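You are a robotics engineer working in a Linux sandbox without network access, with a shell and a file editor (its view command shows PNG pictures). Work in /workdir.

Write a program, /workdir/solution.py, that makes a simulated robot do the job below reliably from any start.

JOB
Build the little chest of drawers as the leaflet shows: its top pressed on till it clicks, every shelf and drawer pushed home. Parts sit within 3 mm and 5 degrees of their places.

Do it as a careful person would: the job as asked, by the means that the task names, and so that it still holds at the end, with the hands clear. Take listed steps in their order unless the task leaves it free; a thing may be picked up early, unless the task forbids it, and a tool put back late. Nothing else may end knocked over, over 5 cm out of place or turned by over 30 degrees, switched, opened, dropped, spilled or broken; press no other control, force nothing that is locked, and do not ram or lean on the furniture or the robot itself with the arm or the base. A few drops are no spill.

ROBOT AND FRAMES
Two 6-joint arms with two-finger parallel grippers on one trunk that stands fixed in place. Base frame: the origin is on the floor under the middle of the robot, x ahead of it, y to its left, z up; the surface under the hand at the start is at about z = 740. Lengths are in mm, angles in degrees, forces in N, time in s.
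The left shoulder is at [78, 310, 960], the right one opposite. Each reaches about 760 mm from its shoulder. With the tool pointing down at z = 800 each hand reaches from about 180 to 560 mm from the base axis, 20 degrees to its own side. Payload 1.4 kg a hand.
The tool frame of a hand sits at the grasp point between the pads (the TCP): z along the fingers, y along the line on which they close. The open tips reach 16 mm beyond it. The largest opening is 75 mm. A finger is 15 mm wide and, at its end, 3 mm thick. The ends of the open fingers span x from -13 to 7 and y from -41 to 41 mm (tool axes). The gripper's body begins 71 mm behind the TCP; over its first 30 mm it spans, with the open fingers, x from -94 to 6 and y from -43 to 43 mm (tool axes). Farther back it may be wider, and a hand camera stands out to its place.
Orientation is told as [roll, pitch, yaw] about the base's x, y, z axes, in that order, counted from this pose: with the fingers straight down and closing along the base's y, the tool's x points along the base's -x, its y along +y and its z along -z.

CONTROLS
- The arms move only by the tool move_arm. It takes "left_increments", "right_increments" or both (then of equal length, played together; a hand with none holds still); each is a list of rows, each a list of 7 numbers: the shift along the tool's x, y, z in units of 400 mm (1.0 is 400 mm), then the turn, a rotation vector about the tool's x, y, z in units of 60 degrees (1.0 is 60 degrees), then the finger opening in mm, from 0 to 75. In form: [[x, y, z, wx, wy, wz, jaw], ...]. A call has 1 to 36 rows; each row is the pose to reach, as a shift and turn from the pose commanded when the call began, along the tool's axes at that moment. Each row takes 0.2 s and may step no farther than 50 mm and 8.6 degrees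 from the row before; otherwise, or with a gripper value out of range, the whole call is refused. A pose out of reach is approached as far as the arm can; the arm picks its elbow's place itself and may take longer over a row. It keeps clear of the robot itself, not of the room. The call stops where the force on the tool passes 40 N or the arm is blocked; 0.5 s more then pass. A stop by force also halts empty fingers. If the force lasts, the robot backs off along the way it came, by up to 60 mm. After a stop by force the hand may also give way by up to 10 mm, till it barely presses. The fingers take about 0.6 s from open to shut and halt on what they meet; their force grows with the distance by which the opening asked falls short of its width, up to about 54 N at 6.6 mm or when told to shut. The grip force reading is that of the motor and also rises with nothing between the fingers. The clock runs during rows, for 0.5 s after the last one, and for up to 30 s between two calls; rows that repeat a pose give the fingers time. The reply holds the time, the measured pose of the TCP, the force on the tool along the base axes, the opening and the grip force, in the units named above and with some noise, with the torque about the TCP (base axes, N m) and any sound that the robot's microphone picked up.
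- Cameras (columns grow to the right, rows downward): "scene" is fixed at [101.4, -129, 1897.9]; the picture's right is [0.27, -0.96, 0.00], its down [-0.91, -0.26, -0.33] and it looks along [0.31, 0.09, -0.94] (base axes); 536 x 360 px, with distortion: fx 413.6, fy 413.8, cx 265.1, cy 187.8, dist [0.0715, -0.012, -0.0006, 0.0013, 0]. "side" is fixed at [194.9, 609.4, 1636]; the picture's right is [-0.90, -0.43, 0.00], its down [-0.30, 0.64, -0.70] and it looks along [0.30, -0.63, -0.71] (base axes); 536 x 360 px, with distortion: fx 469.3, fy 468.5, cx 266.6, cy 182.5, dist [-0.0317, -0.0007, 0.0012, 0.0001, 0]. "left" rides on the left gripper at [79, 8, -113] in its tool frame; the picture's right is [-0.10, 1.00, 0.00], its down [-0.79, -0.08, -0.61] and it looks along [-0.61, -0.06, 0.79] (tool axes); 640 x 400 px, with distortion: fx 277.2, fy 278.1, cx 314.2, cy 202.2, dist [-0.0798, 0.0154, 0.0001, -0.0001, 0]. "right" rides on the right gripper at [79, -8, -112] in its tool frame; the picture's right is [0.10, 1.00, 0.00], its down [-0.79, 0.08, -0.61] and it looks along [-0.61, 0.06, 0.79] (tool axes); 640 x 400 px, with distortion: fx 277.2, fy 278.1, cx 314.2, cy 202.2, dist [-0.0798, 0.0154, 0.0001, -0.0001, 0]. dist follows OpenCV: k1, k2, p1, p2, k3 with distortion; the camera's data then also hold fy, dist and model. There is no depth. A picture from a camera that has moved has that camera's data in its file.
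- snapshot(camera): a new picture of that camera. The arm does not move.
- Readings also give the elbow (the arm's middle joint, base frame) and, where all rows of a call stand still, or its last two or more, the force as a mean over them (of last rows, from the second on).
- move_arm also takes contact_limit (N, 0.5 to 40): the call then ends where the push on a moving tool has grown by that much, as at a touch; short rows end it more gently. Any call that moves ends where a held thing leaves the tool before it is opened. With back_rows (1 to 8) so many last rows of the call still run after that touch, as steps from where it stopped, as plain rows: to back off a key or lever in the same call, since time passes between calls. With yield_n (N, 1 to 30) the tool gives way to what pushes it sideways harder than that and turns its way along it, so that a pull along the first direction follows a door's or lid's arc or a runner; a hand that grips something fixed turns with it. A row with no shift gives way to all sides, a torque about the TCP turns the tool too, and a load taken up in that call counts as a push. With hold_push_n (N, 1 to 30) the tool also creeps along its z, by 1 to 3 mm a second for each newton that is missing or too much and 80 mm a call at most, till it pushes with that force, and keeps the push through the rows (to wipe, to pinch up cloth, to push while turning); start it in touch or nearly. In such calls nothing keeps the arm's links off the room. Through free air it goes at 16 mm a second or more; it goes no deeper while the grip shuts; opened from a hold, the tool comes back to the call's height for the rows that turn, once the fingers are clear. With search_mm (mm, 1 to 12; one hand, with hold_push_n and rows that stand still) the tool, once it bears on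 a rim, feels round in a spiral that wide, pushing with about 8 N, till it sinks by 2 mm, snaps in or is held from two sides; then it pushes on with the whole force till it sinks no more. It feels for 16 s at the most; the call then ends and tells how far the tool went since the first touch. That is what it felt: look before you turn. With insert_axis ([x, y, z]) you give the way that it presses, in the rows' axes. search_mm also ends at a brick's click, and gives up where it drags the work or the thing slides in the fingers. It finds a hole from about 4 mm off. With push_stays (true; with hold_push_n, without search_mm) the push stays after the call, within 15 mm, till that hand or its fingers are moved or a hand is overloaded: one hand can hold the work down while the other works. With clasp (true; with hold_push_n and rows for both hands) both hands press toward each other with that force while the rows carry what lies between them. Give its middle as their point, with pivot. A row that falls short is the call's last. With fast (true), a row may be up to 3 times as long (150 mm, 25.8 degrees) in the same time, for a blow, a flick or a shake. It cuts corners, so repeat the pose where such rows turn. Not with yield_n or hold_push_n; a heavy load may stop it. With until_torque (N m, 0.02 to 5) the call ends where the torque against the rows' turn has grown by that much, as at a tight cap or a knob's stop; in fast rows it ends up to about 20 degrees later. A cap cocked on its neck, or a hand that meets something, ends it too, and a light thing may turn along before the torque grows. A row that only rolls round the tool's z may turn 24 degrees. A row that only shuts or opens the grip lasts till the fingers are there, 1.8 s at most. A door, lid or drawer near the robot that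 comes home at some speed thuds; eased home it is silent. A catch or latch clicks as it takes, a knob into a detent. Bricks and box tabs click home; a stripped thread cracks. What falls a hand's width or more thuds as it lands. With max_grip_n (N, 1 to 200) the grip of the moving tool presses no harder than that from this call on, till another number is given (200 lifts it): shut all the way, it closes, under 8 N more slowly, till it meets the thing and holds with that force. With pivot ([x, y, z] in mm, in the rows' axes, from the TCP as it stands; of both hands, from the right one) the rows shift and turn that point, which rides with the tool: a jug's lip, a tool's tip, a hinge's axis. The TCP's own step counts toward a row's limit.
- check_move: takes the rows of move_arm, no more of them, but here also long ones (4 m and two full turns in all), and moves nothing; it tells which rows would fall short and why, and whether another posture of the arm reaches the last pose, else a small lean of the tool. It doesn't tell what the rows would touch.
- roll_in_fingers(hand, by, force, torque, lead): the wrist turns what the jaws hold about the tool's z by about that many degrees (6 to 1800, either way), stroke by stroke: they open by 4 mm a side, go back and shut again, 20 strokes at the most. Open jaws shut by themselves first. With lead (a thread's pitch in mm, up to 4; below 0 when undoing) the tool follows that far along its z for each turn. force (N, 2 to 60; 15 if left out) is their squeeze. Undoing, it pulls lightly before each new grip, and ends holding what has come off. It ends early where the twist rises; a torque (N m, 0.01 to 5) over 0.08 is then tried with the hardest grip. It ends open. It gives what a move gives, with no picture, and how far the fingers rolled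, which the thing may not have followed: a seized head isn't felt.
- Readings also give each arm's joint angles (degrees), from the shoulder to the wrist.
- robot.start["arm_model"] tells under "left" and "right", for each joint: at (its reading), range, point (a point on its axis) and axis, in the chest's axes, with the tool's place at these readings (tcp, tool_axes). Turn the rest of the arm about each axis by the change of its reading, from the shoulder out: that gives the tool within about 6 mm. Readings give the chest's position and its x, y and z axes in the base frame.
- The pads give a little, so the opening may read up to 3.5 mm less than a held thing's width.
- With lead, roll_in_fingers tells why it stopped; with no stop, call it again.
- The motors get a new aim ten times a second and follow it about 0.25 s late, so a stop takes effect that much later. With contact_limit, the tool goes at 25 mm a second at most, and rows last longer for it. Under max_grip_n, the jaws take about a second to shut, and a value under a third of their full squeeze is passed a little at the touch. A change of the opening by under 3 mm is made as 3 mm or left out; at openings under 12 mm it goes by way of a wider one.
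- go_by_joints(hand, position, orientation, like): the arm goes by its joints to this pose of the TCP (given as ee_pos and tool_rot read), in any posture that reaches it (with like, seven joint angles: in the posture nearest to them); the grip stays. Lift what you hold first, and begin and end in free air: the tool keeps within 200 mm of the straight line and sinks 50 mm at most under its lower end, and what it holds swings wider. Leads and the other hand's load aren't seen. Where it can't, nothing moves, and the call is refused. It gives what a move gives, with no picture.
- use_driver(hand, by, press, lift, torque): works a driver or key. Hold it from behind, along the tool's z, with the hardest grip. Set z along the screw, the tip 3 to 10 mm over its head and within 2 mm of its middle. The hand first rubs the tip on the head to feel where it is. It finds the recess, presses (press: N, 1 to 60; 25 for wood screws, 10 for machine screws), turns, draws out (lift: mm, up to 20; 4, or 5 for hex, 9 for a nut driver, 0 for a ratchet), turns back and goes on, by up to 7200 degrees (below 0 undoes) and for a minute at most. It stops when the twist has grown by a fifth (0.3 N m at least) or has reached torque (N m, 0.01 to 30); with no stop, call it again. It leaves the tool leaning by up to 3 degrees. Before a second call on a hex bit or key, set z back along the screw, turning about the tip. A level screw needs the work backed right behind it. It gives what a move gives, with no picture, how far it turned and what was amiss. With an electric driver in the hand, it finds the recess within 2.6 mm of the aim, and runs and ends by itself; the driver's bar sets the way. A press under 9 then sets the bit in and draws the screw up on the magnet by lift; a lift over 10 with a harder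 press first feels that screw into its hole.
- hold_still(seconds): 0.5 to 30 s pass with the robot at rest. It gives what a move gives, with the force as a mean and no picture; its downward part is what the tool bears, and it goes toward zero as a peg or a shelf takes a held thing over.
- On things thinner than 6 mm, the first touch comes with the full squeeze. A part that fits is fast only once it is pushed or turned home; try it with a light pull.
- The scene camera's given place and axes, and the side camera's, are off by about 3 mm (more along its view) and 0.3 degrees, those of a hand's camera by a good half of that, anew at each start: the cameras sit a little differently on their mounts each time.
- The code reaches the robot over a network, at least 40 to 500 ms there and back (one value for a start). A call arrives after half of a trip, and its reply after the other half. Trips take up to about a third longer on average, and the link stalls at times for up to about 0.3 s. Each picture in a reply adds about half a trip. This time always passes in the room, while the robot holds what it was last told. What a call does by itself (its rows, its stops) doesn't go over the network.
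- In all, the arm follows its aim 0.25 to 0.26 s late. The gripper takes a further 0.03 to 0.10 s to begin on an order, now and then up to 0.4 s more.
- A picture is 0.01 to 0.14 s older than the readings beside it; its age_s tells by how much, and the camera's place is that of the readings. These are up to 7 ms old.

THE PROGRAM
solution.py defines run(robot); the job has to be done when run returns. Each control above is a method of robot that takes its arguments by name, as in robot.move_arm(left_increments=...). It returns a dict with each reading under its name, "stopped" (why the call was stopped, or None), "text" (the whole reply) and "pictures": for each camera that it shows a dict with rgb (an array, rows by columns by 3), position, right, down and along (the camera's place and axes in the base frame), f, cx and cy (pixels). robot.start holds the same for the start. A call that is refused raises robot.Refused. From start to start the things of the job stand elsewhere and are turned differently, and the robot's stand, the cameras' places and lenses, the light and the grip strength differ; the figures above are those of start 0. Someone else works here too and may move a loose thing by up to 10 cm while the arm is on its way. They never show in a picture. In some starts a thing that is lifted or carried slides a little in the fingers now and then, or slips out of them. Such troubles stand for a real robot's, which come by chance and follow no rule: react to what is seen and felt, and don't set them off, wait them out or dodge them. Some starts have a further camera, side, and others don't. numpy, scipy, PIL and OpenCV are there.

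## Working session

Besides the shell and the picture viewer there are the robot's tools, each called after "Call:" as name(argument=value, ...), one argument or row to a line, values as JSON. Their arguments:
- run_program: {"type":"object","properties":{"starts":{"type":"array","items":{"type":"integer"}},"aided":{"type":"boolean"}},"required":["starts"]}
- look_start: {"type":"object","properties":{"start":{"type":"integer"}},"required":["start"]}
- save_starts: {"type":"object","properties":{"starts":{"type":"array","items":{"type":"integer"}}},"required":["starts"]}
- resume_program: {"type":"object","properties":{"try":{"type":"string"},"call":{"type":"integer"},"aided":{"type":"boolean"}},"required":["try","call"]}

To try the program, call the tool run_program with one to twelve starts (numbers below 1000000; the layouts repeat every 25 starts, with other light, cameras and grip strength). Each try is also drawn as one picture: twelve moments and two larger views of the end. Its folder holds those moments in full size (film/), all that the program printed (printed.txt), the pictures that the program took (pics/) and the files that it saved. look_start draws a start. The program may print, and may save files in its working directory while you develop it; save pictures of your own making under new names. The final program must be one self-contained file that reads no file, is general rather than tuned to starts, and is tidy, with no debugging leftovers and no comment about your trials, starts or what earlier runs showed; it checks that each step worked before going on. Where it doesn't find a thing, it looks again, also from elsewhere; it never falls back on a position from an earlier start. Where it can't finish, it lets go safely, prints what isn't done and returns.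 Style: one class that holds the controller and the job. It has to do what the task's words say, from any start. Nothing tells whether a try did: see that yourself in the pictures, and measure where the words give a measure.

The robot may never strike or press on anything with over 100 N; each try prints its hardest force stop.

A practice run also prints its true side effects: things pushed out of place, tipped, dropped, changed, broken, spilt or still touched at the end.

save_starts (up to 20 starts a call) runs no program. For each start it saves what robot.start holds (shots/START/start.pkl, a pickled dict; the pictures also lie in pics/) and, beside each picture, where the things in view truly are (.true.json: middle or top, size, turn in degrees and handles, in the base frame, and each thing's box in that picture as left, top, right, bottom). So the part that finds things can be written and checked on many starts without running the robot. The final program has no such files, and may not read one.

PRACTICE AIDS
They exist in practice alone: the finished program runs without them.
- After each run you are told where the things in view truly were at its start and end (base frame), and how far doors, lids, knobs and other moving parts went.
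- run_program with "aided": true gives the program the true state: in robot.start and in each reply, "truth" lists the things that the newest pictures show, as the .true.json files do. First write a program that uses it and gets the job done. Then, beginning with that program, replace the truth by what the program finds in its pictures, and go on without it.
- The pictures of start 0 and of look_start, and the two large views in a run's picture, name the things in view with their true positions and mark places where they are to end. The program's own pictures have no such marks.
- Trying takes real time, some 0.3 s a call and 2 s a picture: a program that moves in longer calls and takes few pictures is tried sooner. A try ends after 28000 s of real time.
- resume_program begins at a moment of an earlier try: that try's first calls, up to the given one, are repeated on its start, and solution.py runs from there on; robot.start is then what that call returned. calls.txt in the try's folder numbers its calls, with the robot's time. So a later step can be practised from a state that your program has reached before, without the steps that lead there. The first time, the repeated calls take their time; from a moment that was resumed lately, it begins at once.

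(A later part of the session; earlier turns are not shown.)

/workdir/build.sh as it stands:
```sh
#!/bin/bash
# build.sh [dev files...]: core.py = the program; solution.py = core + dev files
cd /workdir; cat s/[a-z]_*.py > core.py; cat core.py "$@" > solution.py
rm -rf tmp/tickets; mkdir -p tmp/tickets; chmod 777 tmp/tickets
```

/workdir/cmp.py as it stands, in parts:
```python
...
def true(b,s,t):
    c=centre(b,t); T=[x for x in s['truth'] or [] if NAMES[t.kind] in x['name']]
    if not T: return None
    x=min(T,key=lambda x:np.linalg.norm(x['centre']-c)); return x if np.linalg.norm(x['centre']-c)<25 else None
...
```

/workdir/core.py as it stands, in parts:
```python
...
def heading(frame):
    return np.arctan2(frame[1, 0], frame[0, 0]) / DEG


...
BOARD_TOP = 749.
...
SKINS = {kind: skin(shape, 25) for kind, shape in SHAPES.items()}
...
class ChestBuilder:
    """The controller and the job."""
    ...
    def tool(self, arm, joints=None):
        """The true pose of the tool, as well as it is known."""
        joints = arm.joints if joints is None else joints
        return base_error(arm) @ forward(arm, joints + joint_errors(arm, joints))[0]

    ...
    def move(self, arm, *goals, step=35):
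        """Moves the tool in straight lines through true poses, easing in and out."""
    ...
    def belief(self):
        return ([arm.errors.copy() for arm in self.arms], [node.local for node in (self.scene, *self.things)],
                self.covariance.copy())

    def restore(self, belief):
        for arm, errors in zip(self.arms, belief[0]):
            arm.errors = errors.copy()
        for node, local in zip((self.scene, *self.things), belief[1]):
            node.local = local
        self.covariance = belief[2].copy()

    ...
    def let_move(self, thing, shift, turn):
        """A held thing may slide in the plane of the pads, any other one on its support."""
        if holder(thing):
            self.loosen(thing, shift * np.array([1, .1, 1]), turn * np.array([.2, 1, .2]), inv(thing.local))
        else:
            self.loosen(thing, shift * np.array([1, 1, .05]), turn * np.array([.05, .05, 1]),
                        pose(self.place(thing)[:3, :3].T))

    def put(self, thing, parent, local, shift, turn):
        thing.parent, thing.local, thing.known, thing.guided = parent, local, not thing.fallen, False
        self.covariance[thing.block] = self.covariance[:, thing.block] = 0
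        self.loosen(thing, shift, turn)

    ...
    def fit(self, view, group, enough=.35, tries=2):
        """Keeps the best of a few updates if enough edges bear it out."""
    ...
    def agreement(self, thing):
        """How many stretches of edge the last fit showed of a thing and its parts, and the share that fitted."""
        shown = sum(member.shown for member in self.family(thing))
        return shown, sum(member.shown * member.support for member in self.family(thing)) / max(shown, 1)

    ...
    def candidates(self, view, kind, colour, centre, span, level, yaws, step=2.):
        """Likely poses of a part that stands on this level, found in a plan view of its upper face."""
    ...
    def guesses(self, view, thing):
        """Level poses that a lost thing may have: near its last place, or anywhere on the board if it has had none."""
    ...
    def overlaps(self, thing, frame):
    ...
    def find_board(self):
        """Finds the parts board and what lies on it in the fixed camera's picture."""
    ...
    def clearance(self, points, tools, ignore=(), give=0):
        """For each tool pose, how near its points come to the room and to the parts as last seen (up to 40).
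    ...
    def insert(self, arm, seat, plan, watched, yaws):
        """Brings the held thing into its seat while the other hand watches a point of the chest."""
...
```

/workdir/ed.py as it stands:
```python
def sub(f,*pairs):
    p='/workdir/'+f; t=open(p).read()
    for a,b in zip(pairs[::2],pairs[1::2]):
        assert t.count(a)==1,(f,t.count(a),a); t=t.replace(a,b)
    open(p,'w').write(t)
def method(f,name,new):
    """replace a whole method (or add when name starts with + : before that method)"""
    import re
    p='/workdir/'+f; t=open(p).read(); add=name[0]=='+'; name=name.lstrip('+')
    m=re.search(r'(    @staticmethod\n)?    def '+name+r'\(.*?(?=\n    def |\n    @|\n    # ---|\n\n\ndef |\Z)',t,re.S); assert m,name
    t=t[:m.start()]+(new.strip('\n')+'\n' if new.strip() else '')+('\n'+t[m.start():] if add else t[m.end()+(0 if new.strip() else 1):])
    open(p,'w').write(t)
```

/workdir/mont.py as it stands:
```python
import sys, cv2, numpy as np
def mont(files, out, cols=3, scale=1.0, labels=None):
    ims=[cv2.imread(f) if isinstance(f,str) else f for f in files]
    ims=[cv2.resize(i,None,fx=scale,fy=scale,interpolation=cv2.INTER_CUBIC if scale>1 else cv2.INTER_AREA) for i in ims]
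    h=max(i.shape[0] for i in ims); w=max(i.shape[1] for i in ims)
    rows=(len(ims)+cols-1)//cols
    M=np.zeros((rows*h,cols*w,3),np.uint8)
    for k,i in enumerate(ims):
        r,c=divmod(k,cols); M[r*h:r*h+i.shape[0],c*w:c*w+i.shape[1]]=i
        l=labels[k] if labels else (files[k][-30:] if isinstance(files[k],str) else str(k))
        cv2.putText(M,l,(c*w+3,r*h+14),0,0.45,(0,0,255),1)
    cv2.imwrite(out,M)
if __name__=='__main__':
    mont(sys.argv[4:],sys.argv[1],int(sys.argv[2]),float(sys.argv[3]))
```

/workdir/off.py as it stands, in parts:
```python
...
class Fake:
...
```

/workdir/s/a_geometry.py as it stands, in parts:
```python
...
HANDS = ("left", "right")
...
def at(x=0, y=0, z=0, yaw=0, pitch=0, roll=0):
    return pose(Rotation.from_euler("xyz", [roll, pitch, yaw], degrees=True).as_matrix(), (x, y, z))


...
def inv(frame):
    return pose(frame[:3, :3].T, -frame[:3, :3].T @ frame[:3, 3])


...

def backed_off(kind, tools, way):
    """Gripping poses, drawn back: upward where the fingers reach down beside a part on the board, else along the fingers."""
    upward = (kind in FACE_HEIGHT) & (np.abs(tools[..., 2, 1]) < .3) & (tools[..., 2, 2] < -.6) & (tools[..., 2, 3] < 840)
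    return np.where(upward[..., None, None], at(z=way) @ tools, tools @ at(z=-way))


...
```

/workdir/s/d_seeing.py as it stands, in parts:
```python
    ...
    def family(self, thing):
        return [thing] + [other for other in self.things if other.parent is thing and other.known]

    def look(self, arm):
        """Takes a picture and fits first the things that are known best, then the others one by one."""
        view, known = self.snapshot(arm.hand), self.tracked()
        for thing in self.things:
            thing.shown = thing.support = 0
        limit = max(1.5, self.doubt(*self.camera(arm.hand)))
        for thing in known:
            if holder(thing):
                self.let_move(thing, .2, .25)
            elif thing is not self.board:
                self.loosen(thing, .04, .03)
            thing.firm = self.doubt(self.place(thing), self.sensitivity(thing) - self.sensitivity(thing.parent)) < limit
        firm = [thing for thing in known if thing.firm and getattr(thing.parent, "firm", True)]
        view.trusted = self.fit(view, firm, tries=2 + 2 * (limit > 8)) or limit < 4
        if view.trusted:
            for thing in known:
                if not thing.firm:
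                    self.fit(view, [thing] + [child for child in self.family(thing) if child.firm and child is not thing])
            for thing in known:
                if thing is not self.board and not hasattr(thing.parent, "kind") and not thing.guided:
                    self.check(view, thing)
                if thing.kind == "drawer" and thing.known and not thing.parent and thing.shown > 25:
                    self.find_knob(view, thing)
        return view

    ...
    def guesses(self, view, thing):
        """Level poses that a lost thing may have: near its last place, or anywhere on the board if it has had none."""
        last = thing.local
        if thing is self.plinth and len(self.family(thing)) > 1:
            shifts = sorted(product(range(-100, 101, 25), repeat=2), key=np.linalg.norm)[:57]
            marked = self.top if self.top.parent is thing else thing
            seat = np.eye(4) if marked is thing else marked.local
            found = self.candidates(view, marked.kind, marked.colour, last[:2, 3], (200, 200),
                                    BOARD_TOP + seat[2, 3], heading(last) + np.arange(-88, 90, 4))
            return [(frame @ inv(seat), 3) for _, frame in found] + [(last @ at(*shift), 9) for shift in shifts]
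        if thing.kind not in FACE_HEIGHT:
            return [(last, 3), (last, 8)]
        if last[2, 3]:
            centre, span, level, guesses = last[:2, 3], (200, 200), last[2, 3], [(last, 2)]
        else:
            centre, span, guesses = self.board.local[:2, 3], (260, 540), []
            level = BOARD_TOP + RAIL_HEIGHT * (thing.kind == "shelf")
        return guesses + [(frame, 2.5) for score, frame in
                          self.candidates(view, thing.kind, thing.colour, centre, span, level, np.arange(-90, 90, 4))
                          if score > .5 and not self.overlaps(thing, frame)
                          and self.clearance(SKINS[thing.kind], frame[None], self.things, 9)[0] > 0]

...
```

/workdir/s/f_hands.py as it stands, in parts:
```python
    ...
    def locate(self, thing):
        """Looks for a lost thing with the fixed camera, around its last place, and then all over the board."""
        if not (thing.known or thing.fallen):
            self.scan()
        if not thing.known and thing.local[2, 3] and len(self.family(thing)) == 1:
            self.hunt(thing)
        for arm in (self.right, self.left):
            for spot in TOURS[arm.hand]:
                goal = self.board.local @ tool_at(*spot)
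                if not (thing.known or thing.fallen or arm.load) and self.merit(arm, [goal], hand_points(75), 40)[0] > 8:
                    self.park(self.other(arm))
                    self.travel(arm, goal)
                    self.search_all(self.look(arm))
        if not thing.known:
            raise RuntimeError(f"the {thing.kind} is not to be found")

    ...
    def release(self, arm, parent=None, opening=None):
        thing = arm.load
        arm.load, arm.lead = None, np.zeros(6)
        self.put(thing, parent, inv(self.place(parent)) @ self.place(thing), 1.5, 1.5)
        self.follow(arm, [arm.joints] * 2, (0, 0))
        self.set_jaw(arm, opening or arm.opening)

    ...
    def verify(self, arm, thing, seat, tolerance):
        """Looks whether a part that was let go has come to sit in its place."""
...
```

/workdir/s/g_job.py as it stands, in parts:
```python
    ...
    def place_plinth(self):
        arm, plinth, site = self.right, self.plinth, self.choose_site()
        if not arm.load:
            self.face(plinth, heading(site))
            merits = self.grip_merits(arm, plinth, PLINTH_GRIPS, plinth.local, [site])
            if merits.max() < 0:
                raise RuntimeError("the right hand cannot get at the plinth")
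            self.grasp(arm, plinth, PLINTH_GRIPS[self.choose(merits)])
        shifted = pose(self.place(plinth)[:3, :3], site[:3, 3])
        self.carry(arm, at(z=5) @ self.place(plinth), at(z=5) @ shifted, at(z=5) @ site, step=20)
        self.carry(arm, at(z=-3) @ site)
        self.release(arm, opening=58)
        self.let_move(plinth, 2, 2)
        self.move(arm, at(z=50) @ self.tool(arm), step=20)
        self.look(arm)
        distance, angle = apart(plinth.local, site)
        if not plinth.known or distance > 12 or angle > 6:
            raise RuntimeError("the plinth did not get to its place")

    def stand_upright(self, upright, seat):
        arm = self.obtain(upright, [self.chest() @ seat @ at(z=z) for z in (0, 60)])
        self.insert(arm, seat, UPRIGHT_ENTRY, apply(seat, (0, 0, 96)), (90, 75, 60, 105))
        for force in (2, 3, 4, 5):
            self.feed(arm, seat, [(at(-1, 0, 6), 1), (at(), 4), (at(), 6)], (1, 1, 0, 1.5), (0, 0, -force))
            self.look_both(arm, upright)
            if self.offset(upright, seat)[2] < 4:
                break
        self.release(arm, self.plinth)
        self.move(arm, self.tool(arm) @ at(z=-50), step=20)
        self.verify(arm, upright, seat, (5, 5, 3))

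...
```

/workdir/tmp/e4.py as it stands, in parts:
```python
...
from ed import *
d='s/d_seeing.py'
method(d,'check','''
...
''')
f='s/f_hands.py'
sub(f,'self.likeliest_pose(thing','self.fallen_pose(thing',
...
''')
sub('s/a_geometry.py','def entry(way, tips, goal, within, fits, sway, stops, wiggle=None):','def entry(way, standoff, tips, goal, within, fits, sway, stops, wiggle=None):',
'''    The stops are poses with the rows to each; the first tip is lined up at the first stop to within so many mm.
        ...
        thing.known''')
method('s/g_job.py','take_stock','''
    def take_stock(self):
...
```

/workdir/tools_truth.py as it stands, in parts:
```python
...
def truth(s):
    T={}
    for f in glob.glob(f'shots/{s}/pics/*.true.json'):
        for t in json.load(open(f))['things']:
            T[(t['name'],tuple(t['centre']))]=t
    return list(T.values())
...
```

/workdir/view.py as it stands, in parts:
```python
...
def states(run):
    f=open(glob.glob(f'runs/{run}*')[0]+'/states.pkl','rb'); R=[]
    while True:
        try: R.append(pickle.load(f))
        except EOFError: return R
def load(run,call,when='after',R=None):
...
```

```bash
cd /workdir && cat off.py && ls *.py tmp/*.py && ls shots | tr '\n' ' ' && grep -E "board|search b" runs/025_start1024/log.txt | head -30 | cut -c1-150
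```

```text
import os; os.environ['OMP_NUM_THREADS']=os.environ['OPENBLAS_NUM_THREADS']='1'
import sys,pickle,time,json,glob; sys.path.insert(0,'/workdir')
from core import *
from mont import mont
cv2.setNumThreads(1)
np.set_printoptions(precision=2,suppress=True,linewidth=170)
class Fake:
    Refused=KeyError
    def __init__(s,start): s.start=start; s.pic=None
    def snapshot(s,camera): return {'pictures':{camera:s.pic or s.start['pictures'][camera]}}
def overlay(b,view,scale=1.5,crop=None,lines=True):
    im=cv2.resize((view.rgb[:,:,::-1]*255).astype(np.uint8),None,fx=scale,fy=scale,interpolation=cv2.INTER_CUBIC)
    if lines:
      m=b.stretches(view,[t for t in b.things if t.known])
      for o,uv in zip(m.owner,m.uv):
        p,q=(((uv+.5)*scale-.5)*16).round().astype(int); cv2.line(im,tuple(p),tuple(q),[(0,255,0),(255,0,255),(255,255,0)][o%3],1,cv2.LINE_AA,4)
    if view.name!='scene': im=im[::-1,::-1].copy()
    return im if crop is None else im[int(crop[1]*scale):int(crop[3]*scale),int(crop[0]*scale):int(crop[2]*scale)].copy()
cmp.py
core.py
dev.py
ed.py
fitall.py
fitarm.py
fiterr.py
fitgeo.py
fitk.py
geo.py
mont.py
off.py
reach.py
solution.py
t1.py
t_edges.py
t_scene.py
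t_site.py
tmp/an5.py
tmp/bias.py
tmp/ck.py
tmp/col.py
tmp/e1.py
tmp/e2.py
tmp/e3.py
tmp/e4.py
tmp/events.py
tmp/g.py
tmp/ih.py
tmp/mkck.py
tmp/mv.py
tmp/q1.py
tmp/q2.py
tmp/q3.py
tmp/rel.py
tmp/t_b.py
tmp/t_knob.py
tmp/t_knob2.py
tmp/t_leaf.py
tmp/t_lost.py
tmp/t_mv.py
tmp/t_plan.py
tmp/t_plan2.py
tmp/t_plan3.py
tmp/t_slid.py
tmp/t_tr.py
tmp/t_trem.py
tmp/tr.py
tmp/tru.py
tmp/tv.py
tmp/x_trials.py
tools_truth.py
view.py
x.py
0 1 10 11 12 13 14 15 16 17 18 19 2 20 21 22 23 24 3 4 5 6 7 8 9 [5] search b0 True [395.9, -169.0, 749.0] -80.93
[5] search b1 False [0.0, 0.0, 0.0] 0.00
[5] board [466.5, -148.8] -0.04 lost:b1
[7] look l  cam moved 2.8 1.37 board:145/39 plint:47/77 top:77/70 right:43/18 divid:60/17 back:10/61 shelf0:41/70 shelf1:46/80 shelf2:37/80 shelf3:47/
[9] look l  cam moved 1.5 0.51 board:159/38 plint:26/84 top:65/71 right:50/14 divid:25/18 left:41/7 back:43/62 shelf0:33/68 shelf1:39/71 shelf2:51/68 
[11] look l  cam moved 6.3 0.65 board:52/47 plint:57/72 top:104/54 right:146/55 divid:66/36 shelf0:33/64 shelf1:43/67 shelf2:15/7 b0:30/54 y0:21/61 y1
[11] search b1 False [-0.0, -0.0, -0.0] -0.00
[13] look l  cam moved 6.5 0.49 board:67/53 plint:52/64 top:94/55 right:91/55 divid:85/59 left:127/51 back:37/18 shelf0:54/73 shelf1:40/64 shelf2:11/6
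[13] search b1 False [0.0, 0.0, 0.0] 0.00
[15] look l  cam moved 1.6 0.24 board:75/53 plint:94/73 top:84/64 right:31/32 divid:29/29 shelf0:47/64 shelf1:54/67 shelf2:40/63 shelf3:46/50 b0:113/6
[15] search b1 False [0.0, 0.0, -0.0] -0.00
[17] look l  cam moved 2.7 0.33 board:44/48 plint:97/70 top:90/70 right:73/40 divid:78/43 b0:46/69 y0:30/59 y1:60/54 r0:61/57 r1:40/63 lost:b1 0.3s
[17] search b1 False [-0.0, -0.0, -0.0] -0.00
[19] look l  cam moved 0.7 0.37 board:11/8 plint:71/53 top:160/66 shelf0:64/58 shelf1:7/78 b0:54/65 y0:18/64 y1:28/70 r0:33/75 r1:28/57 lost:b1 0.2s
[19] search b1 False [0.0, 0.0, -0.0] -0.00
[22] look r  cam moved 5.2 2.64 board:129/43 plint:77/72 top:54/59 right:40/51 divid:53/41 left:54/50 back:16/37 shelf0:44/52 shelf1:41/62 shelf2:41/6
[24] look r  cam moved 5.2 0.97 board:67/54 plint:61/78 top:22/76 shelf0:16/46 shelf1:14/58 shelf2:14/70 shelf3:11/75 b0:20/66 y0:97/68 y1:87/66 r0:10
[26] look r  cam moved 2.8 0.06 board:36/32 plint:56/72 y0:61/75 r0:70/73 r1:69/72 lost:b1 0.1s
[26] search b1 False [0.0, 0.0, -0.0] -0.00
[28] look r  cam moved 0.4 0.38 board:29/22 plint:131/71 top:50/64 b0:90/76 y0:69/77 y1:64/83 r0:72/69 r1:65/69 lost:b1 0.1s
[28] search b1 False [0.0, 0.0, -0.0] -0.00
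[30] look r  cam moved 2.0 0.18 board:22/27 plint:72/72 top:150/68 shelf0:35/57 shelf1:12/70 b0:104/77 y0:5/53 y1:65/63 r0:16/53 r1:39/56 lost:b1 0.1s
[30] search b1 False [0.0, 0.0, -0.0] -0.00
[32] look r  cam moved 2.3 0.33 board:68/53 plint:116/75 top:107/67 right:25/54 divid:31/57 left:33/65 back:16/36 shelf0:40/62 shelf1:56/63 shelf2:49/
[32] search b1 False [0.0, 0.0, 0.0] -0.00
[34] look r  cam moved 1.7 0.10 board:34/54 plint:66/77 top:114/67 right:41/37 divid:16/27 left:12/40 shelf0:44/59 shelf1:35/64 shelf2:27/62 shelf3:22
[34] search b1 False [0.0, 0.0, -0.0] -0.00
[36] search b1 False [-0.0, 0.0, -0.0] -0.00
[38] look l  cam moved 1.4 0.09 board:45/74 plint:109/73 top:147/69 right:100/28 divid:9/16 lost:b1 0.1s
[40] look l  cam moved 0.3 0.26 board:48/73 plint:122/67 top:149/64 right:61/40 divid:2/88 lost:b1 0.1s
```

```bash
cd /workdir && cat t_scene.py && ./build.sh && python - <<'E'
from off import *
for n in (24,2):
    st=pickle.load(open(f'shots/{n}/start.pkl','rb'))
    b=ChestBuilder(Fake(st)); b.find_board()
    tr=json.load(open(glob.glob(f'shots/{n}/pics/*scene.true.json')[0]))
    print(n,b.board.local[:2,3],[(t.kind,t.colour) for t in b.things if not t.known])
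    print(type(tr), (tr if isinstance(tr,list) else tr.get('things'))[0])
    for t in (tr if isinstance(tr,list) else tr['things']):
        if 'blue' in str(t.get('name')): print(t)
E
```

```text
from off import *
from tools_truth import truth
def job(s):
    b=ChestBuilder(Fake(pickle.load(open(f'shots/{s}/start.pkl','rb')))); t=time.time(); b.find_board(); T=truth(s)
    sh=[t for t in T if 'shelf' in t['name']]; bx=sh[0]['centre'][0]+90; by=min(t['centre'][1] for t in sh)-142
    B=at(bx,by,749)@inv(b.board.local); out=f'{s} {time.time()-t:.1f}s board {b.board.local[:2,3]-(bx,by)} {heading(b.board.local):.1f} sup {b.board.support:.2f} |'
    for th in b.things:
        if th.kind in('plinth','top','shelf','drawer'):
            if not th.known: out+=' -'; continue
            F=B@b.place(th); c=apply(F,(-8 if th.kind=='drawer' else 0,0,0))[:2]
            C=[(np.linalg.norm(c-t['centre'][:2]),t['yaw']) for t in T if th.kind in t['name'] and (th.kind!='drawer' or th.colour in t['name'])] if th.kind!='plinth' else [(np.linalg.norm(c-(bx+65,by-10)),0)]
            d,y=min(C,default=(99,0)); out+=' %.0f'%d+('F' if th.kind=='drawer' and abs(wrap(heading(F)-y-90))>20 else '')
    return out,overlay(b,b.snapshot('scene'),1)
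if __name__=='__main__':
    from multiprocessing import Pool
    with Pool(2) as p: R=p.map(job,[int(a) for a in sys.argv[1:]] or range(25))
    for o,_ in R: print(o)
    mont([r[1] for r in R[:9]],'tmp/a.png',3,1)
24 [ 467.77 -141.75] [('shelf', 'wood'), ('drawer', 'blue')]
<class 'dict'> {'name': 'chest side', 'centre': [556.0, 228.0, 833.0], 'size': [12.0, 128.0, 163.0], 'yaw': -90.0, 'tilt': 0, 'foot_top_z': [751.0, 914.0], 'box': [213, 74, 243, 125]}
{'name': 'blue screw drawer', 'centre': [351.0, -516.0, 768.0], 'size': [52.0, 130.0, 38.0], 'yaw': 78.0, 'tilt': 0, 'foot_top_z': [749.0, 787.0], 'box': [364, 283, 408, 326]}
{'name': 'blue screw drawer', 'centre': [392.0, -157.0, 768.0], 'size': [52.0, 130.0, 38.0], 'yaw': -171.0, 'tilt': 0, 'foot_top_z': [749.0, 787.0], 'box': [293, 212, 318, 236]}
2 [ 466.52 -197.35] [('top', 'wood'), ('drawer', 'red')]
<class 'dict'> {'name': 'chest side', 'centre': [556.0, 178.0, 833.0], 'size': [12.0, 128.0, 163.0], 'yaw': -90.0, 'tilt': 0, 'foot_top_z': [751.0, 914.0], 'box': [210, 72, 239, 124]}
{'name': 'blue screw drawer', 'centre': [316.0, -536.0, 768.0], 'size': [52.0, 130.0, 38.0], 'yaw': 164.0, 'tilt': 0, 'foot_top_z': [749.0, 787.0], 'box': [360, 280, 404, 324]}
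{'name': 'blue screw drawer', 'centre': [542.0, -360.0, 768.0], 'size': [52.0, 130.0, 38.0], 'yaw': -90.0, 'tilt': 0, 'foot_top_z': [749.0, 787.0], 'box': [352, 180, 388, 222]}
```

```bash
cd /workdir && python view.py 025_start1024 3 0.8 5 24 26 28 >/dev/null; ls runs/025_start1024/pics | head -30 | tr '\n' ' '
```

```text
000_left.json 000_left.png 000_right.json 000_right.png 000_scene.json 000_scene.png 000_side.json 000_side.png 006_scene.json 006_scene.png 009_left.json 009_left.png 012_left.json 012_left.png 014_left.json 014_left.png 017_left.json 017_left.png 020_left.json 020_left.png 023_left.json 023_left.png 025_left.json 025_left.png 029_right.json 029_right.png 032_right.json 032_right.png 035_right.json 035_right.png 
```

View /workdir/tmp/a.png

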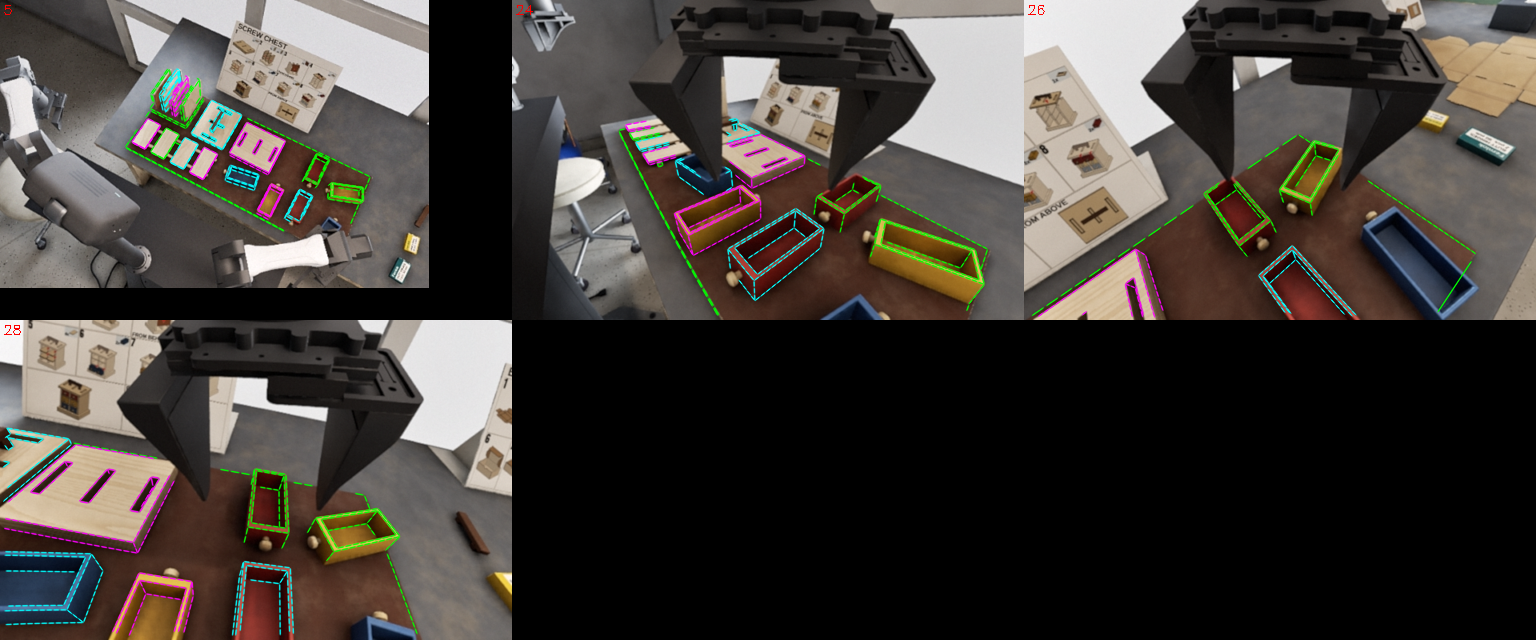

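```bash
cd /workdir && cat view.py | head -40 && cat tmp/t_slid.py
```

```text
from off import *
from PIL import Image
def states(run):
    f=open(glob.glob(f'runs/{run}*')[0]+'/states.pkl','rb'); R=[]
    while True:
        try: R.append(pickle.load(f))
        except EOFError: return R
def load(run,call,when='after',R=None):
    d=glob.glob(f'runs/{run}*')[0]; R=R or states(run); k=[i for i,s in enumerate(R) if s['call']==call][-1]; s=R[k]
    b=ChestBuilder.__new__(ChestBuilder); b.__dict__.update(pickle.loads(s[when]))
    for t in b.things: t.shape=SHAPES[t.kind]
    fs=[x for x in sorted(glob.glob(f"{d}/pics/*_{s['cam']}.json"),key=lambda x:int(os.path.basename(x).split('_')[0])) if '/000_' not in x]
    same=lambda m:np.allclose(m['position'],s['meta']['position'],atol=1e-3) and np.allclose(m['along'],s['meta']['along'],atol=1e-5) and abs(m.get('age_s',0)-s['meta'].get('age_s',0))<1e-6
    f=[min((x for x in fs if same(json.load(open(x)))),key=lambda x:abs(int(os.path.basename(x).split('_')[0])-1.15*call))[:-4]+'png']
    pic=dict(s['meta'],rgb=np.array(Image.open(f[0]).convert('RGB')))
    b.robot=Fake(None); b.robot.pic=pic
    return b,make_view(s['cam'],pic),s
if __name__=='__main__':
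    # view.py run cols scale call[b|a|n] ...   (b before, a after, n no lines; 'all' draws lost things too)
    run,cols,scale=sys.argv[1],int(sys.argv[2]),float(sys.argv[3]); R=states(run); ims=[]; crop=None; L=[]
    for c in sys.argv[4:]:
        if ',' in c: crop=[int(x) for x in c.split(',')]; continue
        m=c[-1] if c[-1] in 'abn' else 'a'; b,v,s=load(run,int(c.rstrip('abn')),'before' if m=='b' else 'after',R)
        ims.append(overlay(b,v,scale,crop,m!='n')); L.append(c)
    mont(ims,'tmp/a.png',cols,labels=L)
import sys; sys.path.insert(0,'/workdir')
from view import *
run=sys.argv[1]; R=states(run)
for c in map(int,sys.argv[2:]):
    b,v,s=load(run,c,'before',R); arm=b.arms[HANDS.index(v.name)]; b.snapshot=lambda n:v
    t=[t for t in b.things if holder(t)][0]; T0=b.place(t); t0=time.time()
    b.look(arm); T=b.place(t); ce=apply(T,(t.shape.low+t.shape.high)/2)
    x=min([x for x in s['truth'] if t.kind.split()[-1] in x['name']],key=lambda x:np.linalg.norm(ce-x['centre']))
    print(c,t.kind,'moved %.1f %.1f'%apart(T0,T),ce.round(),'t%d'%np.degrees(np.arccos(abs(T[2,2]))),t.shown,'%.2f'%t.support,'true',x['centre'],x['tilt'],'%.1fs'%(time.time()-t0))
```

```bash
cd /workdir && cat > tmp/t_b.py <<'E'
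import sys; sys.path.insert(0,'/workdir')
from view import *
run,c=sys.argv[1],int(sys.argv[2])
b,v,s=load(run,c,'after'); t=[x for x in b.things if not x.known][0]
print(t.kind,t.colour,t.local[:3,3],t.fallen)
for sc,f in b.candidates(v,t.kind,t.colour,b.board.local[:2,3],(260,540),BOARD_TOP,np.arange(-90,90,4)):
    print(round(sc,2),f[:3,3],round(heading(f)),b.overlaps(t,f),b.clearance(SKINS[t.kind],f[None],b.things,9))
for f,sp in b.guesses(v,t):
    be=b.belief(); b.put(t,None,f,.3,.2); b.let_move(t,sp,sp); print(b.fit(v,[t],.42),t.shown,t.support); t.known=False; b.restore(be)
E
python tmp/t_b.py 025_start1024 26; grep -E "search b1" runs/025_start1027/log.txt | head -3; python tmp/t_b.py 025_start1027 26
```

```text
drawer blue [ 0.  0. -0.] False
1.18 [ 346.49 -514.78  749.  ] -10 False [18.]
0.87 [ 334.49 -512.78  749.  ] -10 False [18.]
0.81 [ 348.49 -502.78  749.  ] -22 False [18.]
0.76 [ 358.49 -516.78  749.  ] -14 False [18.]
0.64 [ 322.49 -510.78  749.  ] -10 False [18.]
False 0 0
[5] search b1 False [0.0, 0.0, 0.0] 0.00
[11] search b1 False [0.0, 0.0, 0.0] 0.00
[13] search b1 False [0.0, 0.0, 0.0] 0.00
drawer blue [ 0. -0. -0.] False
1.25 [ 558.38 -353.05  749.  ] -2 True [18.]
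1.01 [ 546.38 -355.05  749.  ] -2 True [18.]
0.88 [ 570.38 -355.05  749.  ] 2 True [18.]
0.84 [ 324.38 -537.05  749.  ] 74 False [18.]
0.82 [ 534.38 -357.05  749.  ] 2 True [18.]
False 0 0
```

```bash
cd /workdir && cat ed.py && cat tools_truth.py && cat > tmp/t_fb.py <<'E'
import sys; sys.path.insert(0,'/workdir')
from view import *
def job(d):
    run=os.path.basename(d)
    try:
        R=states(run); s=[x for x in R if x['cam']=='scene'][0]; b,v,s=load(run,s['call'],'before',R)
    except Exception as e: return run+' skip'
    if not s['truth']: return run+' no truth'
    pic=b.robot.pic
    st=pickle.load(open(f"shots/{int(run.split('start')[1])%25}/start.pkl",'rb')); st['pictures']['scene']=pic
    out=run
    for seed in range(3):
        n=ChestBuilder(Fake(st)); n.random=np.random.default_rng(seed)
        for a,o in zip(n.arms,b.arms): a.joints=o.joints
        n.search_all=lambda v:None; t0=time.time()
        n.find_board()
        T=json.load(open(glob.glob(f"shots/{int(run.split('start')[1])%25}/pics/*scene.true.json")[0]))
        sh=[t for t in T if 'shelf' in t['name']]; bx=sh[0]['centre'][0]+90; by=min(t['centre'][1] for t in sh)-142
        out+=f" | {(n.board.local[:2,3]-(bx,by)).round(1)} {heading(n.board.local):.1f} {n.board.support:.2f} {n.agreement(n.board)[1]:.2f}"
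    return out+' %.1fs'%(time.time()-t0)
if __name__=='__main__':
    from multiprocessing import Pool
    with Pool(2) as p:
        for o in p.map(job,sorted(glob.glob('runs/02[1-9]_start*'))): print(o)
E
python tmp/t_fb.py
```

```text
def sub(f,*pairs):
    p='/workdir/'+f; t=open(p).read()
    for a,b in zip(pairs[::2],pairs[1::2]):
        assert t.count(a)==1,(f,t.count(a),a); t=t.replace(a,b)
    open(p,'w').write(t)
def method(f,name,new):
    """replace a whole method (or add when name starts with + : before that method)"""
    import re
    p='/workdir/'+f; t=open(p).read(); add=name[0]=='+'; name=name.lstrip('+')
    m=re.search(r'(    @staticmethod\n)?    def '+name+r'\(.*?(?=\n    def |\n    @|\n    # ---|\n\n\ndef |\Z)',t,re.S); assert m,name
    t=t[:m.start()]+(new.strip('\n')+'\n' if new.strip() else '')+('\n'+t[m.start():] if add else t[m.end()+(0 if new.strip() else 1):])
    open(p,'w').write(t)
import json,glob,pickle
def truth(s):
    T={}
    for f in glob.glob(f'shots/{s}/pics/*.true.json'):
        for t in json.load(open(f))['things']:
            T[(t['name'],tuple(t['centre']))]=t
    return list(T.values())
if __name__=='__main__':
  for s in range(25):
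    d=pickle.load(open(f'shots/{s}/start.pkl','rb'))
    print('---',s,list(d['pictures']),d['left_ee_pos'],d['right_ee_pos'],d['chest position'], d['pictures']['scene']['position'], d['pictures']['scene']['rgb'].shape, d['pictures']['scene']['f'])
    T=sorted(truth(s),key=lambda t:t['name'])
    print('; '.join(f"{t['name'].replace('chest ','').replace(' screw drawer','')} {[int(c) for c in t['centre']]} {int(t['yaw'])}" for t in T if 'chest' in t['name'] or 'drawer' in t['name']))multiprocessing.pool.RemoteTraceback: 
"""
Traceback (most recent call last):
  File "/workdir/tmp/t_fb.py", line 18, in job
    sh=[t for t in T if 'shelf' in t['name']]; bx=sh[0]['centre'][0]+90; by=min(t['centre'][1] for t in sh)-142
                                   ~^^^^^^^^
TypeError: string indices must be integers, not 'str'
"""

The above exception was the direct cause of the following exception:

Traceback (most recent call last):
  File "/workdir/tmp/t_fb.py", line 24, in <module>
    for o in p.map(job,sorted(glob.glob('runs/02[1-9]_start*'))): print(o)
             ~~~~~^^^^^^^^^^^^^^^^^^^^^^^^^^^^^^^^^^^^^^^^^^^^^^
TypeError: string indices must be integers, not 'str'
```

```bash
cd /workdir && python - <<'E'
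from ed import *
sub('tmp/t_fb.py',"""T=json.load(open(glob.glob(f"shots/{int(run.split('start')[1])%25}/pics/*scene.true.json")[0]))""","T=truth(int(run.split('start')[1])%25)","def job(d)","from tools_truth import truth\ndef job(d)")
E
python tmp/t_fb.py
```

```text
021_start175 | [-7.   8.3] -0.2 0.43 0.40 | [-6.9  8.1] -0.2 0.43 0.39 | [-7.   8.2] -0.2 0.42 0.39 0.5s
021_start26 | [4.2 1.8] 0.1 0.37 0.31 | [4.2 1.8] 0.1 0.37 0.31 | [4.2 1.8] 0.1 0.37 0.31 0.5s
021_start27 | [10.   0.4] 0.0 0.36 0.37 | [10.   0.3] 0.0 0.36 0.37 | [10.   0.4] 0.0 0.36 0.37 0.5s
021_start32 | [ 5.  -0.3] 0.1 0.47 0.41 | [ 5.  -0.3] 0.1 0.47 0.41 | [ 5.  -0.3] 0.1 0.47 0.41 0.5s
021_start33 | [-0.7  3.4] -0.1 0.26 0.31 | [-0.7  3.5] -0.1 0.26 0.31 | [-0.8  3.6] -0.2 0.26 0.31 0.5s
021_start35 | [ 2.7 -7.1] -0.2 0.59 0.57 | [ 2.7 -7.1] -0.2 0.59 0.57 | [ 2.7 -7.1] -0.2 0.59 0.57 0.5s
022_start27 skip
023_start1009 | [2.1 5.3] 0.2 0.45 0.36 | [2.1 5.4] 0.2 0.45 0.37 | [2.1 5.3] 0.2 0.45 0.37 0.5s
023_start1011 | [-1.6  3.6] -0.3 0.30 0.27 | [-1.5  3.5] -0.3 0.30 0.27 | [-1.5  3.5] -0.3 0.31 0.27 0.6s
023_start1012 | [2.2 7.9] -0.1 0.40 0.39 | [2.2 7.9] -0.1 0.40 0.39 | [2.2 7.9] -0.1 0.40 0.39 0.7s
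023_start1013 | [9.2 4.9] 0.1 0.40 0.37 | [9.2 4.9] 0.1 0.40 0.37 | [9.2 4.9] 0.1 0.39 0.37 0.6s
023_start1014 | [ 2.6 -4.6] 0.1 0.39 0.30 | [ 2.5 -4.6] 0.1 0.40 0.31 | [ 2.5 -4.6] 0.1 0.39 0.30 0.7s
023_start1016 | [1.2 3.5] -0.1 0.40 0.32 | [1.3 3.4] -0.0 0.40 0.32 | [1.3 3.4] -0.0 0.40 0.32 0.6s
024_start1017 | [-2.9  0.5] -0.0 0.51 0.45 | [-2.9  0.5] -0.0 0.51 0.45 | [-2.9  0.5] -0.0 0.51 0.45 0.5s
024_start1019 | [ 1.9 -1.3] 0.4 0.37 0.28 | [ 1.9 -1.4] 0.4 0.37 0.28 | [ 1.9 -1.4] 0.4 0.37 0.28 0.7s
024_start1020 | [4.6 3. ] -0.0 0.45 0.38 | [4.6 2.9] -0.0 0.45 0.38 | [4.6 3. ] -0.0 0.45 0.38 0.5s
024_start1021 | [1.4 2.5] 0.3 0.32 0.22 | [1.4 2.5] 0.3 0.31 0.23 | [1.4 2.5] 0.3 0.32 0.23 0.6s
024_start1022 | [1.6 1.4] -0.1 0.47 0.38 | [1.5 1.4] -0.1 0.48 0.38 | [1.6 1.4] -0.1 0.48 0.38 0.5s
024_start1023 | [-3.4  1.6] 0.1 0.39 0.29 | [-3.4  1.6] 0.1 0.39 0.29 | [-3.4  1.6] 0.1 0.39 0.29 0.5s
025_start1024 | [1.5 1.2] -0.0 0.42 0.35 | [1.5 1.2] -0.0 0.42 0.38 | [1.5 1.2] -0.0 0.42 0.37 0.5s
025_start1026 | [ 5.2 -2.5] 0.2 0.21 0.19 | [ 5.2 -2.5] 0.2 0.20 0.19 | [ 5.2 -2.5] 0.2 0.20 0.18 0.7s
025_start1027 | [9.4 7. ] 0.3 0.42 0.33 | [9.4 7. ] 0.3 0.42 0.33 | [9.4 7. ] 0.3 0.42 0.33 0.5s
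025_start1028 | [-0.9 -2.4] 0.0 0.39 0.30 | [-0.9 -2.5] 0.0 0.39 0.30 | [-0.9 -2.5] 0.0 0.39 0.30 0.6s
025_start1032 | [-9.4  1.8] -0.1 0.37 0.36 | [-9.4  1.7] -0.1 0.37 0.36 | [-9.5  1.7] -0.1 0.37 0.36 0.7s
025_start1035 | [-0.4  0.5] -0.2 0.39 0.35 | [-0.4  0.5] -0.2 0.39 0.35 | [-0.4  0.5] -0.2 0.39 0.35 0.5s
```

```bash
cd /workdir && grep -E "\] (board|look)" runs/025_start1035/log.txt | head -16 | sed -E 's/ (shelf[0-3]|[byr][01]):[0-9]+\/[0-9]+//g' | cut -c1-170; python view.py 025_start1035 2 3 100,50,370,270 5 5n >/dev/null
```

```text
[5] board [414.6, -49.5] -0.16 lost:
[7] look l  cam moved 15.8 3.95 board:138/50 plint:66/90 top:79/74 right:53/17 divid:72/17 back:9/40 lost: 0.3s
[9] look l  cam moved 5.7 0.91 board:157/41 plint:24/93 top:71/78 right:51/23 divid:27/16 left:32/22 back:43/31 lost: 0.3s
[11] look l  cam moved 3.1 0.26 board:44/67 plint:66/90 top:116/78 right:151/15 divid:51/10 lost: 0.2s
[13] look l  cam moved 0.6 0.17 board:58/52 plint:53/85 top:95/82 right:89/28 divid:87/21 left:126/18 back:35/24 lost: 0.4s
[15] look l  cam moved 1.4 0.10 board:71/58 plint:96/86 top:79/79 right:26/25 divid:27/25 lost: 0.1s
[17] look l  cam moved 1.2 0.21 board:34/18 plint:93/92 top:93/80 right:71/17 divid:75/4 lost: 0.2s
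[19] look l  cam moved 1.3 0.18 board:7/46 plint:49/88 top:159/80 lost: 0.1s
[22] look r  cam moved 11.1 2.60 board:101/39 plint:84/74 top:53/60 right:33/19 divid:43/16 left:48/27 back:16/43 lost: 0.3s
[24] look r  cam moved 3.3 0.35 board:53/44 plint:59/84 top:22/79 lost: 0.2s
[26] look r  cam moved 1.9 0.22 board:24/33 plint:59/70 lost: 0.2s
[28] look r  cam moved 0.4 0.13 board:22/10 plint:128/77 top:56/69 lost: 0.1s
[30] look r  cam moved 0.6 0.29 board:15/38 plint:77/76 top:162/70 lost: 0.1s
[32] look r  cam moved 1.0 0.49 board:62/50 plint:134/73 top:108/73 right:24/14 divid:27/21 left:29/32 back:16/37 lost: 0.1s
[34] look r  cam moved 1.1 0.20 board:26/52 plint:54/79 top:120/73 right:49/14 divid:18/18 left:12/48 lost: 0.1s
[37] look l  cam moved 1.0 0.18 board:56/35 plint:98/89 top:131/80 right:84/14 divid:2/5 lost: 0.1s
```

View /workdir/tmp/a.png

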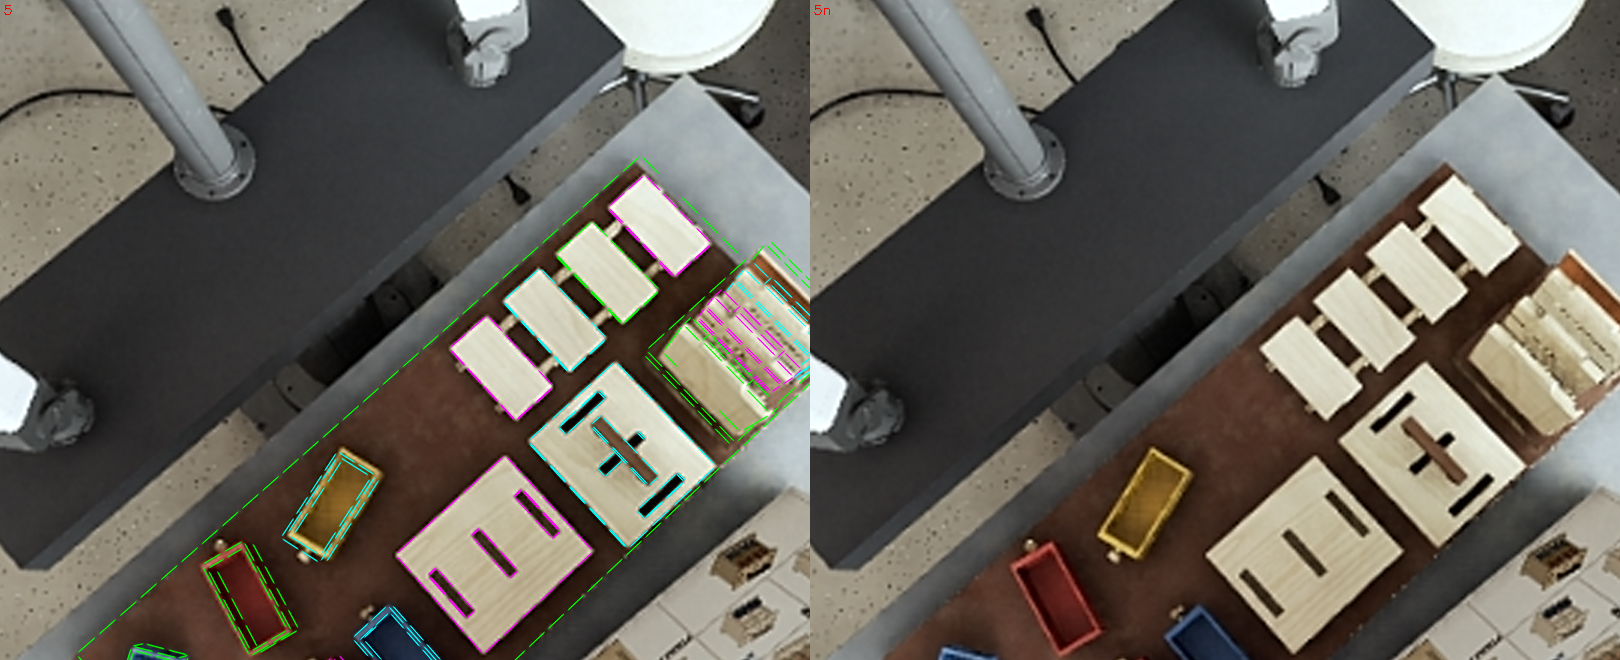

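```bash
cd /workdir && python - <<'E'
from ed import *
sub('s/d_seeing.py',"        if last[2, 3]:\n","        if seen_before(thing):\n",
"""        if view.trusted:
            for thing in known:
                if not thing.firm:""","""        if view.trusted:
            self.check_board(view)
            for thing in known:
                if not thing.firm:""")
method('s/d_seeing.py','+check','''
    def check_board(self, view):
        """The other poses count from the board's, so it is moved only if it fits clearly better elsewhere."""
        shown, support = self.agreement(self.board)
        if shown > 100 and support < .45:
            before, marks = self.belief(), [(thing.shown, thing.support) for thing in self.things]
            self.let_move(self.board, 5, .4)
            if not self.fit(view, self.family(self.board), support + .1, 3):
                self.restore(before)
                for thing, mark in zip(self.things, marks):
                    thing.shown, thing.support = mark
''')
sub('s/f_hands.py',"if not thing.known and thing.local[2, 3] and len","if not thing.known and seen_before(thing) and len")
sub('s/a_geometry.py',"def backed_off(","def seen_before(thing):\n    return thing.local[2, 3] > 100\n\n\ndef backed_off(")
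sub('s/g_job.py',"""        self.let_move(plinth, 2, 2)
""","""        self.put(plinth, None, at(*plinth.local[:2, 3], BOARD_TOP, heading(plinth.local)), .4, .15)
        self.let_move(plinth, 2.5, 2.5)
""","""            self.release(arm, self.plinth)
        self.move(arm, self.tool(arm) @ at(z=-50), step=20)
        self.verify(arm, top, seat, (4, 4, 3))""","""            self.release(arm, self.plinth)
            self.move(arm, self.tool(arm) @ at(z=-50), step=20)
        self.verify(arm, top, seat, 6)""")
E
./build.sh; cat > tmp/t_b.py <<'E'
import sys; sys.path.insert(0,'/workdir')
from view import *
run=sys.argv[1]; R=states(run)
for c in map(int,sys.argv[2:]):
    b,v,s=load(run,c,'before',R); arm=b.arms[HANDS.index(v.name)]; b.snapshot=lambda n:v; B=b.board.local
    b.look(arm); print(c,(inv(B)@b.board.local)[:3,3],'%.2f'%heading(inv(B)@b.board.local),b.agreement(b.board))
E
python tmp/t_b.py 025_start1035 7 9 11 13 22; python tmp/t_b.py 025_start1024 7 9 11 13 22;  python tmp/t_b.py 025_start1026 7 9 11 13 22; ./lg.sh 025_start1027 225 275 170
```

```text
7 [ 0.08 -9.73 -0.08] 0.01 (np.int64(264), np.float64(0.565260469801923))
9 [  0.72 -11.53  -0.25] 0.11 (np.int64(305), np.float64(0.5826921263589211))
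11 [  1.29 -10.57   0.05] 0.33 (np.int64(267), np.float64(0.5788244455856402))
13 [  1.05 -11.26  -0.2 ] 0.15 (np.int64(388), np.float64(0.597606374325281))
22 [  0.16 -10.45   0.09] -0.01 (np.int64(244), np.float64(0.4863479207718752))
7 [ 0.31 -4.72  0.01] -0.01 (np.int64(315), np.float64(0.46115542068028575))
9 [ 0.34 -4.13  0.03] -0.01 (np.int64(316), np.float64(0.44456439082927174))
11 [-0.  0.  0.] -0.00 (np.int64(264), np.float64(0.48994767881909873))
13 [-0.  0. -0.] -0.00 (np.int64(407), np.float64(0.5085414252354992))
22 [ 0. -0. -0.] -0.00 (np.int64(292), np.float64(0.4469729678543717))
7 [-4.75 -0.    0.19] -0.28 (np.int64(262), np.float64(0.4917459905197804))
9 [-3.87  0.92  0.3 ] -0.39 (np.int64(318), np.float64(0.5263684789978346))
11 [0. 0. 0.] -0.00 (np.int64(263), np.float64(0.40629150470370234))
13 [-0. -0. -0.] -0.00 (np.int64(416), np.float64(0.5233169189281566))
22 [-3.89 -0.51  0.14] -0.52 (np.int64(284), np.float64(0.5003576451738151))
[225] settle l 2 err [-1.3, 0.4, -0.7] [0.2, 0.3, 0.1]
[226] jaw l 0 5.20 54.10
[227] HANDOVER l back
[227] route l 3 [330.0, 53.3, 934.3] 0.2s
[228] route r 3 [196.1, 1.2, 1029.6] 0.3s
[230] look r  0.9 0.18 plint:25/68 top:40/75 right:55/60 divid:14/54 back:53/79 lost:b1 0.1s
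[230] grip r back w 6 1 [0.0, -35.0, 122.0] [0.0, 0.9, -0.4] at [330.3, 2.6, 868.3] 0.07 up [-0.0, -0.0, 1.0]
[230] route r 3 [330.6, -85.8, 1017.0] 0.3s
[232] look r  1.9 0.19 back:39/58 lost:b1 0.1s
[233] settle r 1 err [0.6, 0.2, -1.2] [0.1, 0.2, -0.1]
[234] look r  1.5 0.25 back:44/54 lost:b1 0.1s
[235] settle r 1 err [-0.8, -0.4, -0.9] [-0.1, -0.1, 0.1]
[236] jaw r 0 5.20 53.90
[237] jaw l 40 40.20 0.10
[239] look l  1.0 0.33 plint:22/59 right:97/46 divid:85/57 left:53/55 back:64/69 lost:b1 0.2s
[239] handed 2s
[239] route l 2 [170.0, 460.0, 1010.0] 0.2s
[240] route r 3 [560.3, -173.1, 1066.7] 0.4s
[242] look r  1.4 0.18 left:29/58 back:56/74 lost:b1 0.1s
[242] route l 2 [496.5, -69.2, 1022.7] 0.2s
[244] look l  0.6 0.11 plint:4/94 right:96/52 divid:65/52 left:79/43 back:39/53 lost:b1 0.9s
[245] settle r 1 err [0.8, -0.1, 0.8] [0.1, -0.1, -0.1]
[246] look r  1.3 0.11 left:49/66 back:56/70 lost:b1 0.1s
[247] look l  0.2 0.06 plint:4/94 right:96/51 divid:65/53 left:78/46 back:46/55 lost:b1 0.7s
[247]   support back 0.62
[247]   offset back [1.9, 0.9, 0.6]
[249] settle r 2 err [0.7, 0.7, 0.2] [0.0, -0.1, -0.1]
[250] look r  0.9 0.12 left:48/66 back:56/69 lost:b1 0.1s
[251] look l  0.2 0.07 plint:4/88 right:96/52 divid:65/50 left:77/47 back:46/55 lost:b1 0.1s
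[251]   support back 0.62
[251]   offset back [1.5, 1.4, 0.7]
[253] settle r 2 err [-0.3, -0.0, -0.1] [-0.2, -0.0, -0.1]
[254] look r  1.1 0.14 left:50/63 back:56/68 lost:b1 0.1s
[255] look l  0.3 0.06 plint:4/89 right:96/52 divid:65/52 left:75/49 back:47/56 lost:b1 0.1s
[255]   support back 0.62
[255]   offset back [1.5, 0.1, 0.5]
[257] settle r 2 err [0.7, 0.7, 1.4] [-0.0, -0.4, -0.1]
[258] look r  0.8 0.08 left:49/66 back:56/71 lost:b1 0.1s
[259] look l  0.3 0.04 plint:3/88 right:96/51 divid:65/53 left:75/48 back:46/55 lost:b1 0.2s
[259]   support back 0.63
[259]   offset back [1.0, 2.4, 2.5]
[261] settle r 2 err [-0.1, 0.7, 0.4] [-0.1, -0.2, 0.1]
[262] look r  1.1 0.12 left:48/65 back:56/69 lost:b1 0.1s
[263] look l  0.3 0.03 plint:3/92 right:95/52 divid:64/54 left:75/48 back:46/55 lost:b1 0.1s
[263]   support back 0.62
[263]   offset back [1.1, 0.8, 1.0]
[266] look r  1.1 0.17 divid:63/58 left:54/57 back:52/72 lost:b1 0.1s
[267] look l  0.4 0.05 plint:3/94 right:86/53 divid:64/59 left:66/49 back:41/63 lost:b1 0.2s
[267]   support back 0.67
[267]   offset back [[4.5, 0.7, 3.8], [3.9, 0.7, 3.6]]
[267] TRIAL B 0 0 23 [0.0, 0.0, 0.0] [4.5, 0.7, 3.8] [0.1, -1.2, -0.3]
[267]   offset back [3.2, 0.7, 108.7]
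[269] settle r 1 err [-0.2, -1.3, -0.3] [-0.2, 0.1, -0.2]
[270] look r  1.1 0.07 left:50/62 back:56/31 lost:b1 0.1s
[271] look l  0.5 0.02 plint:3/95 right:94/51 divid:64/55 left:74/49 back:47/81 lost:b1 0.1s
[271]   support back 0.53
[271]   offset back [2.9, -0.9, -0.4]
[272] settle r 1 err [0.1, 0.2, 0.4] [0.1, 0.1, 0.1]
[273] look r  0.6 0.19 left:49/61 back:56/21 lost:b1 0.1s
[274] look l  0.1 0.02 plint:2/94 right:94/50 divid:64/54 left:74/50 back:46/84 lost:b1 0.1s
[274]   support back 0.49
[274]   offset back [0.5, 0.9, 1.3]
```

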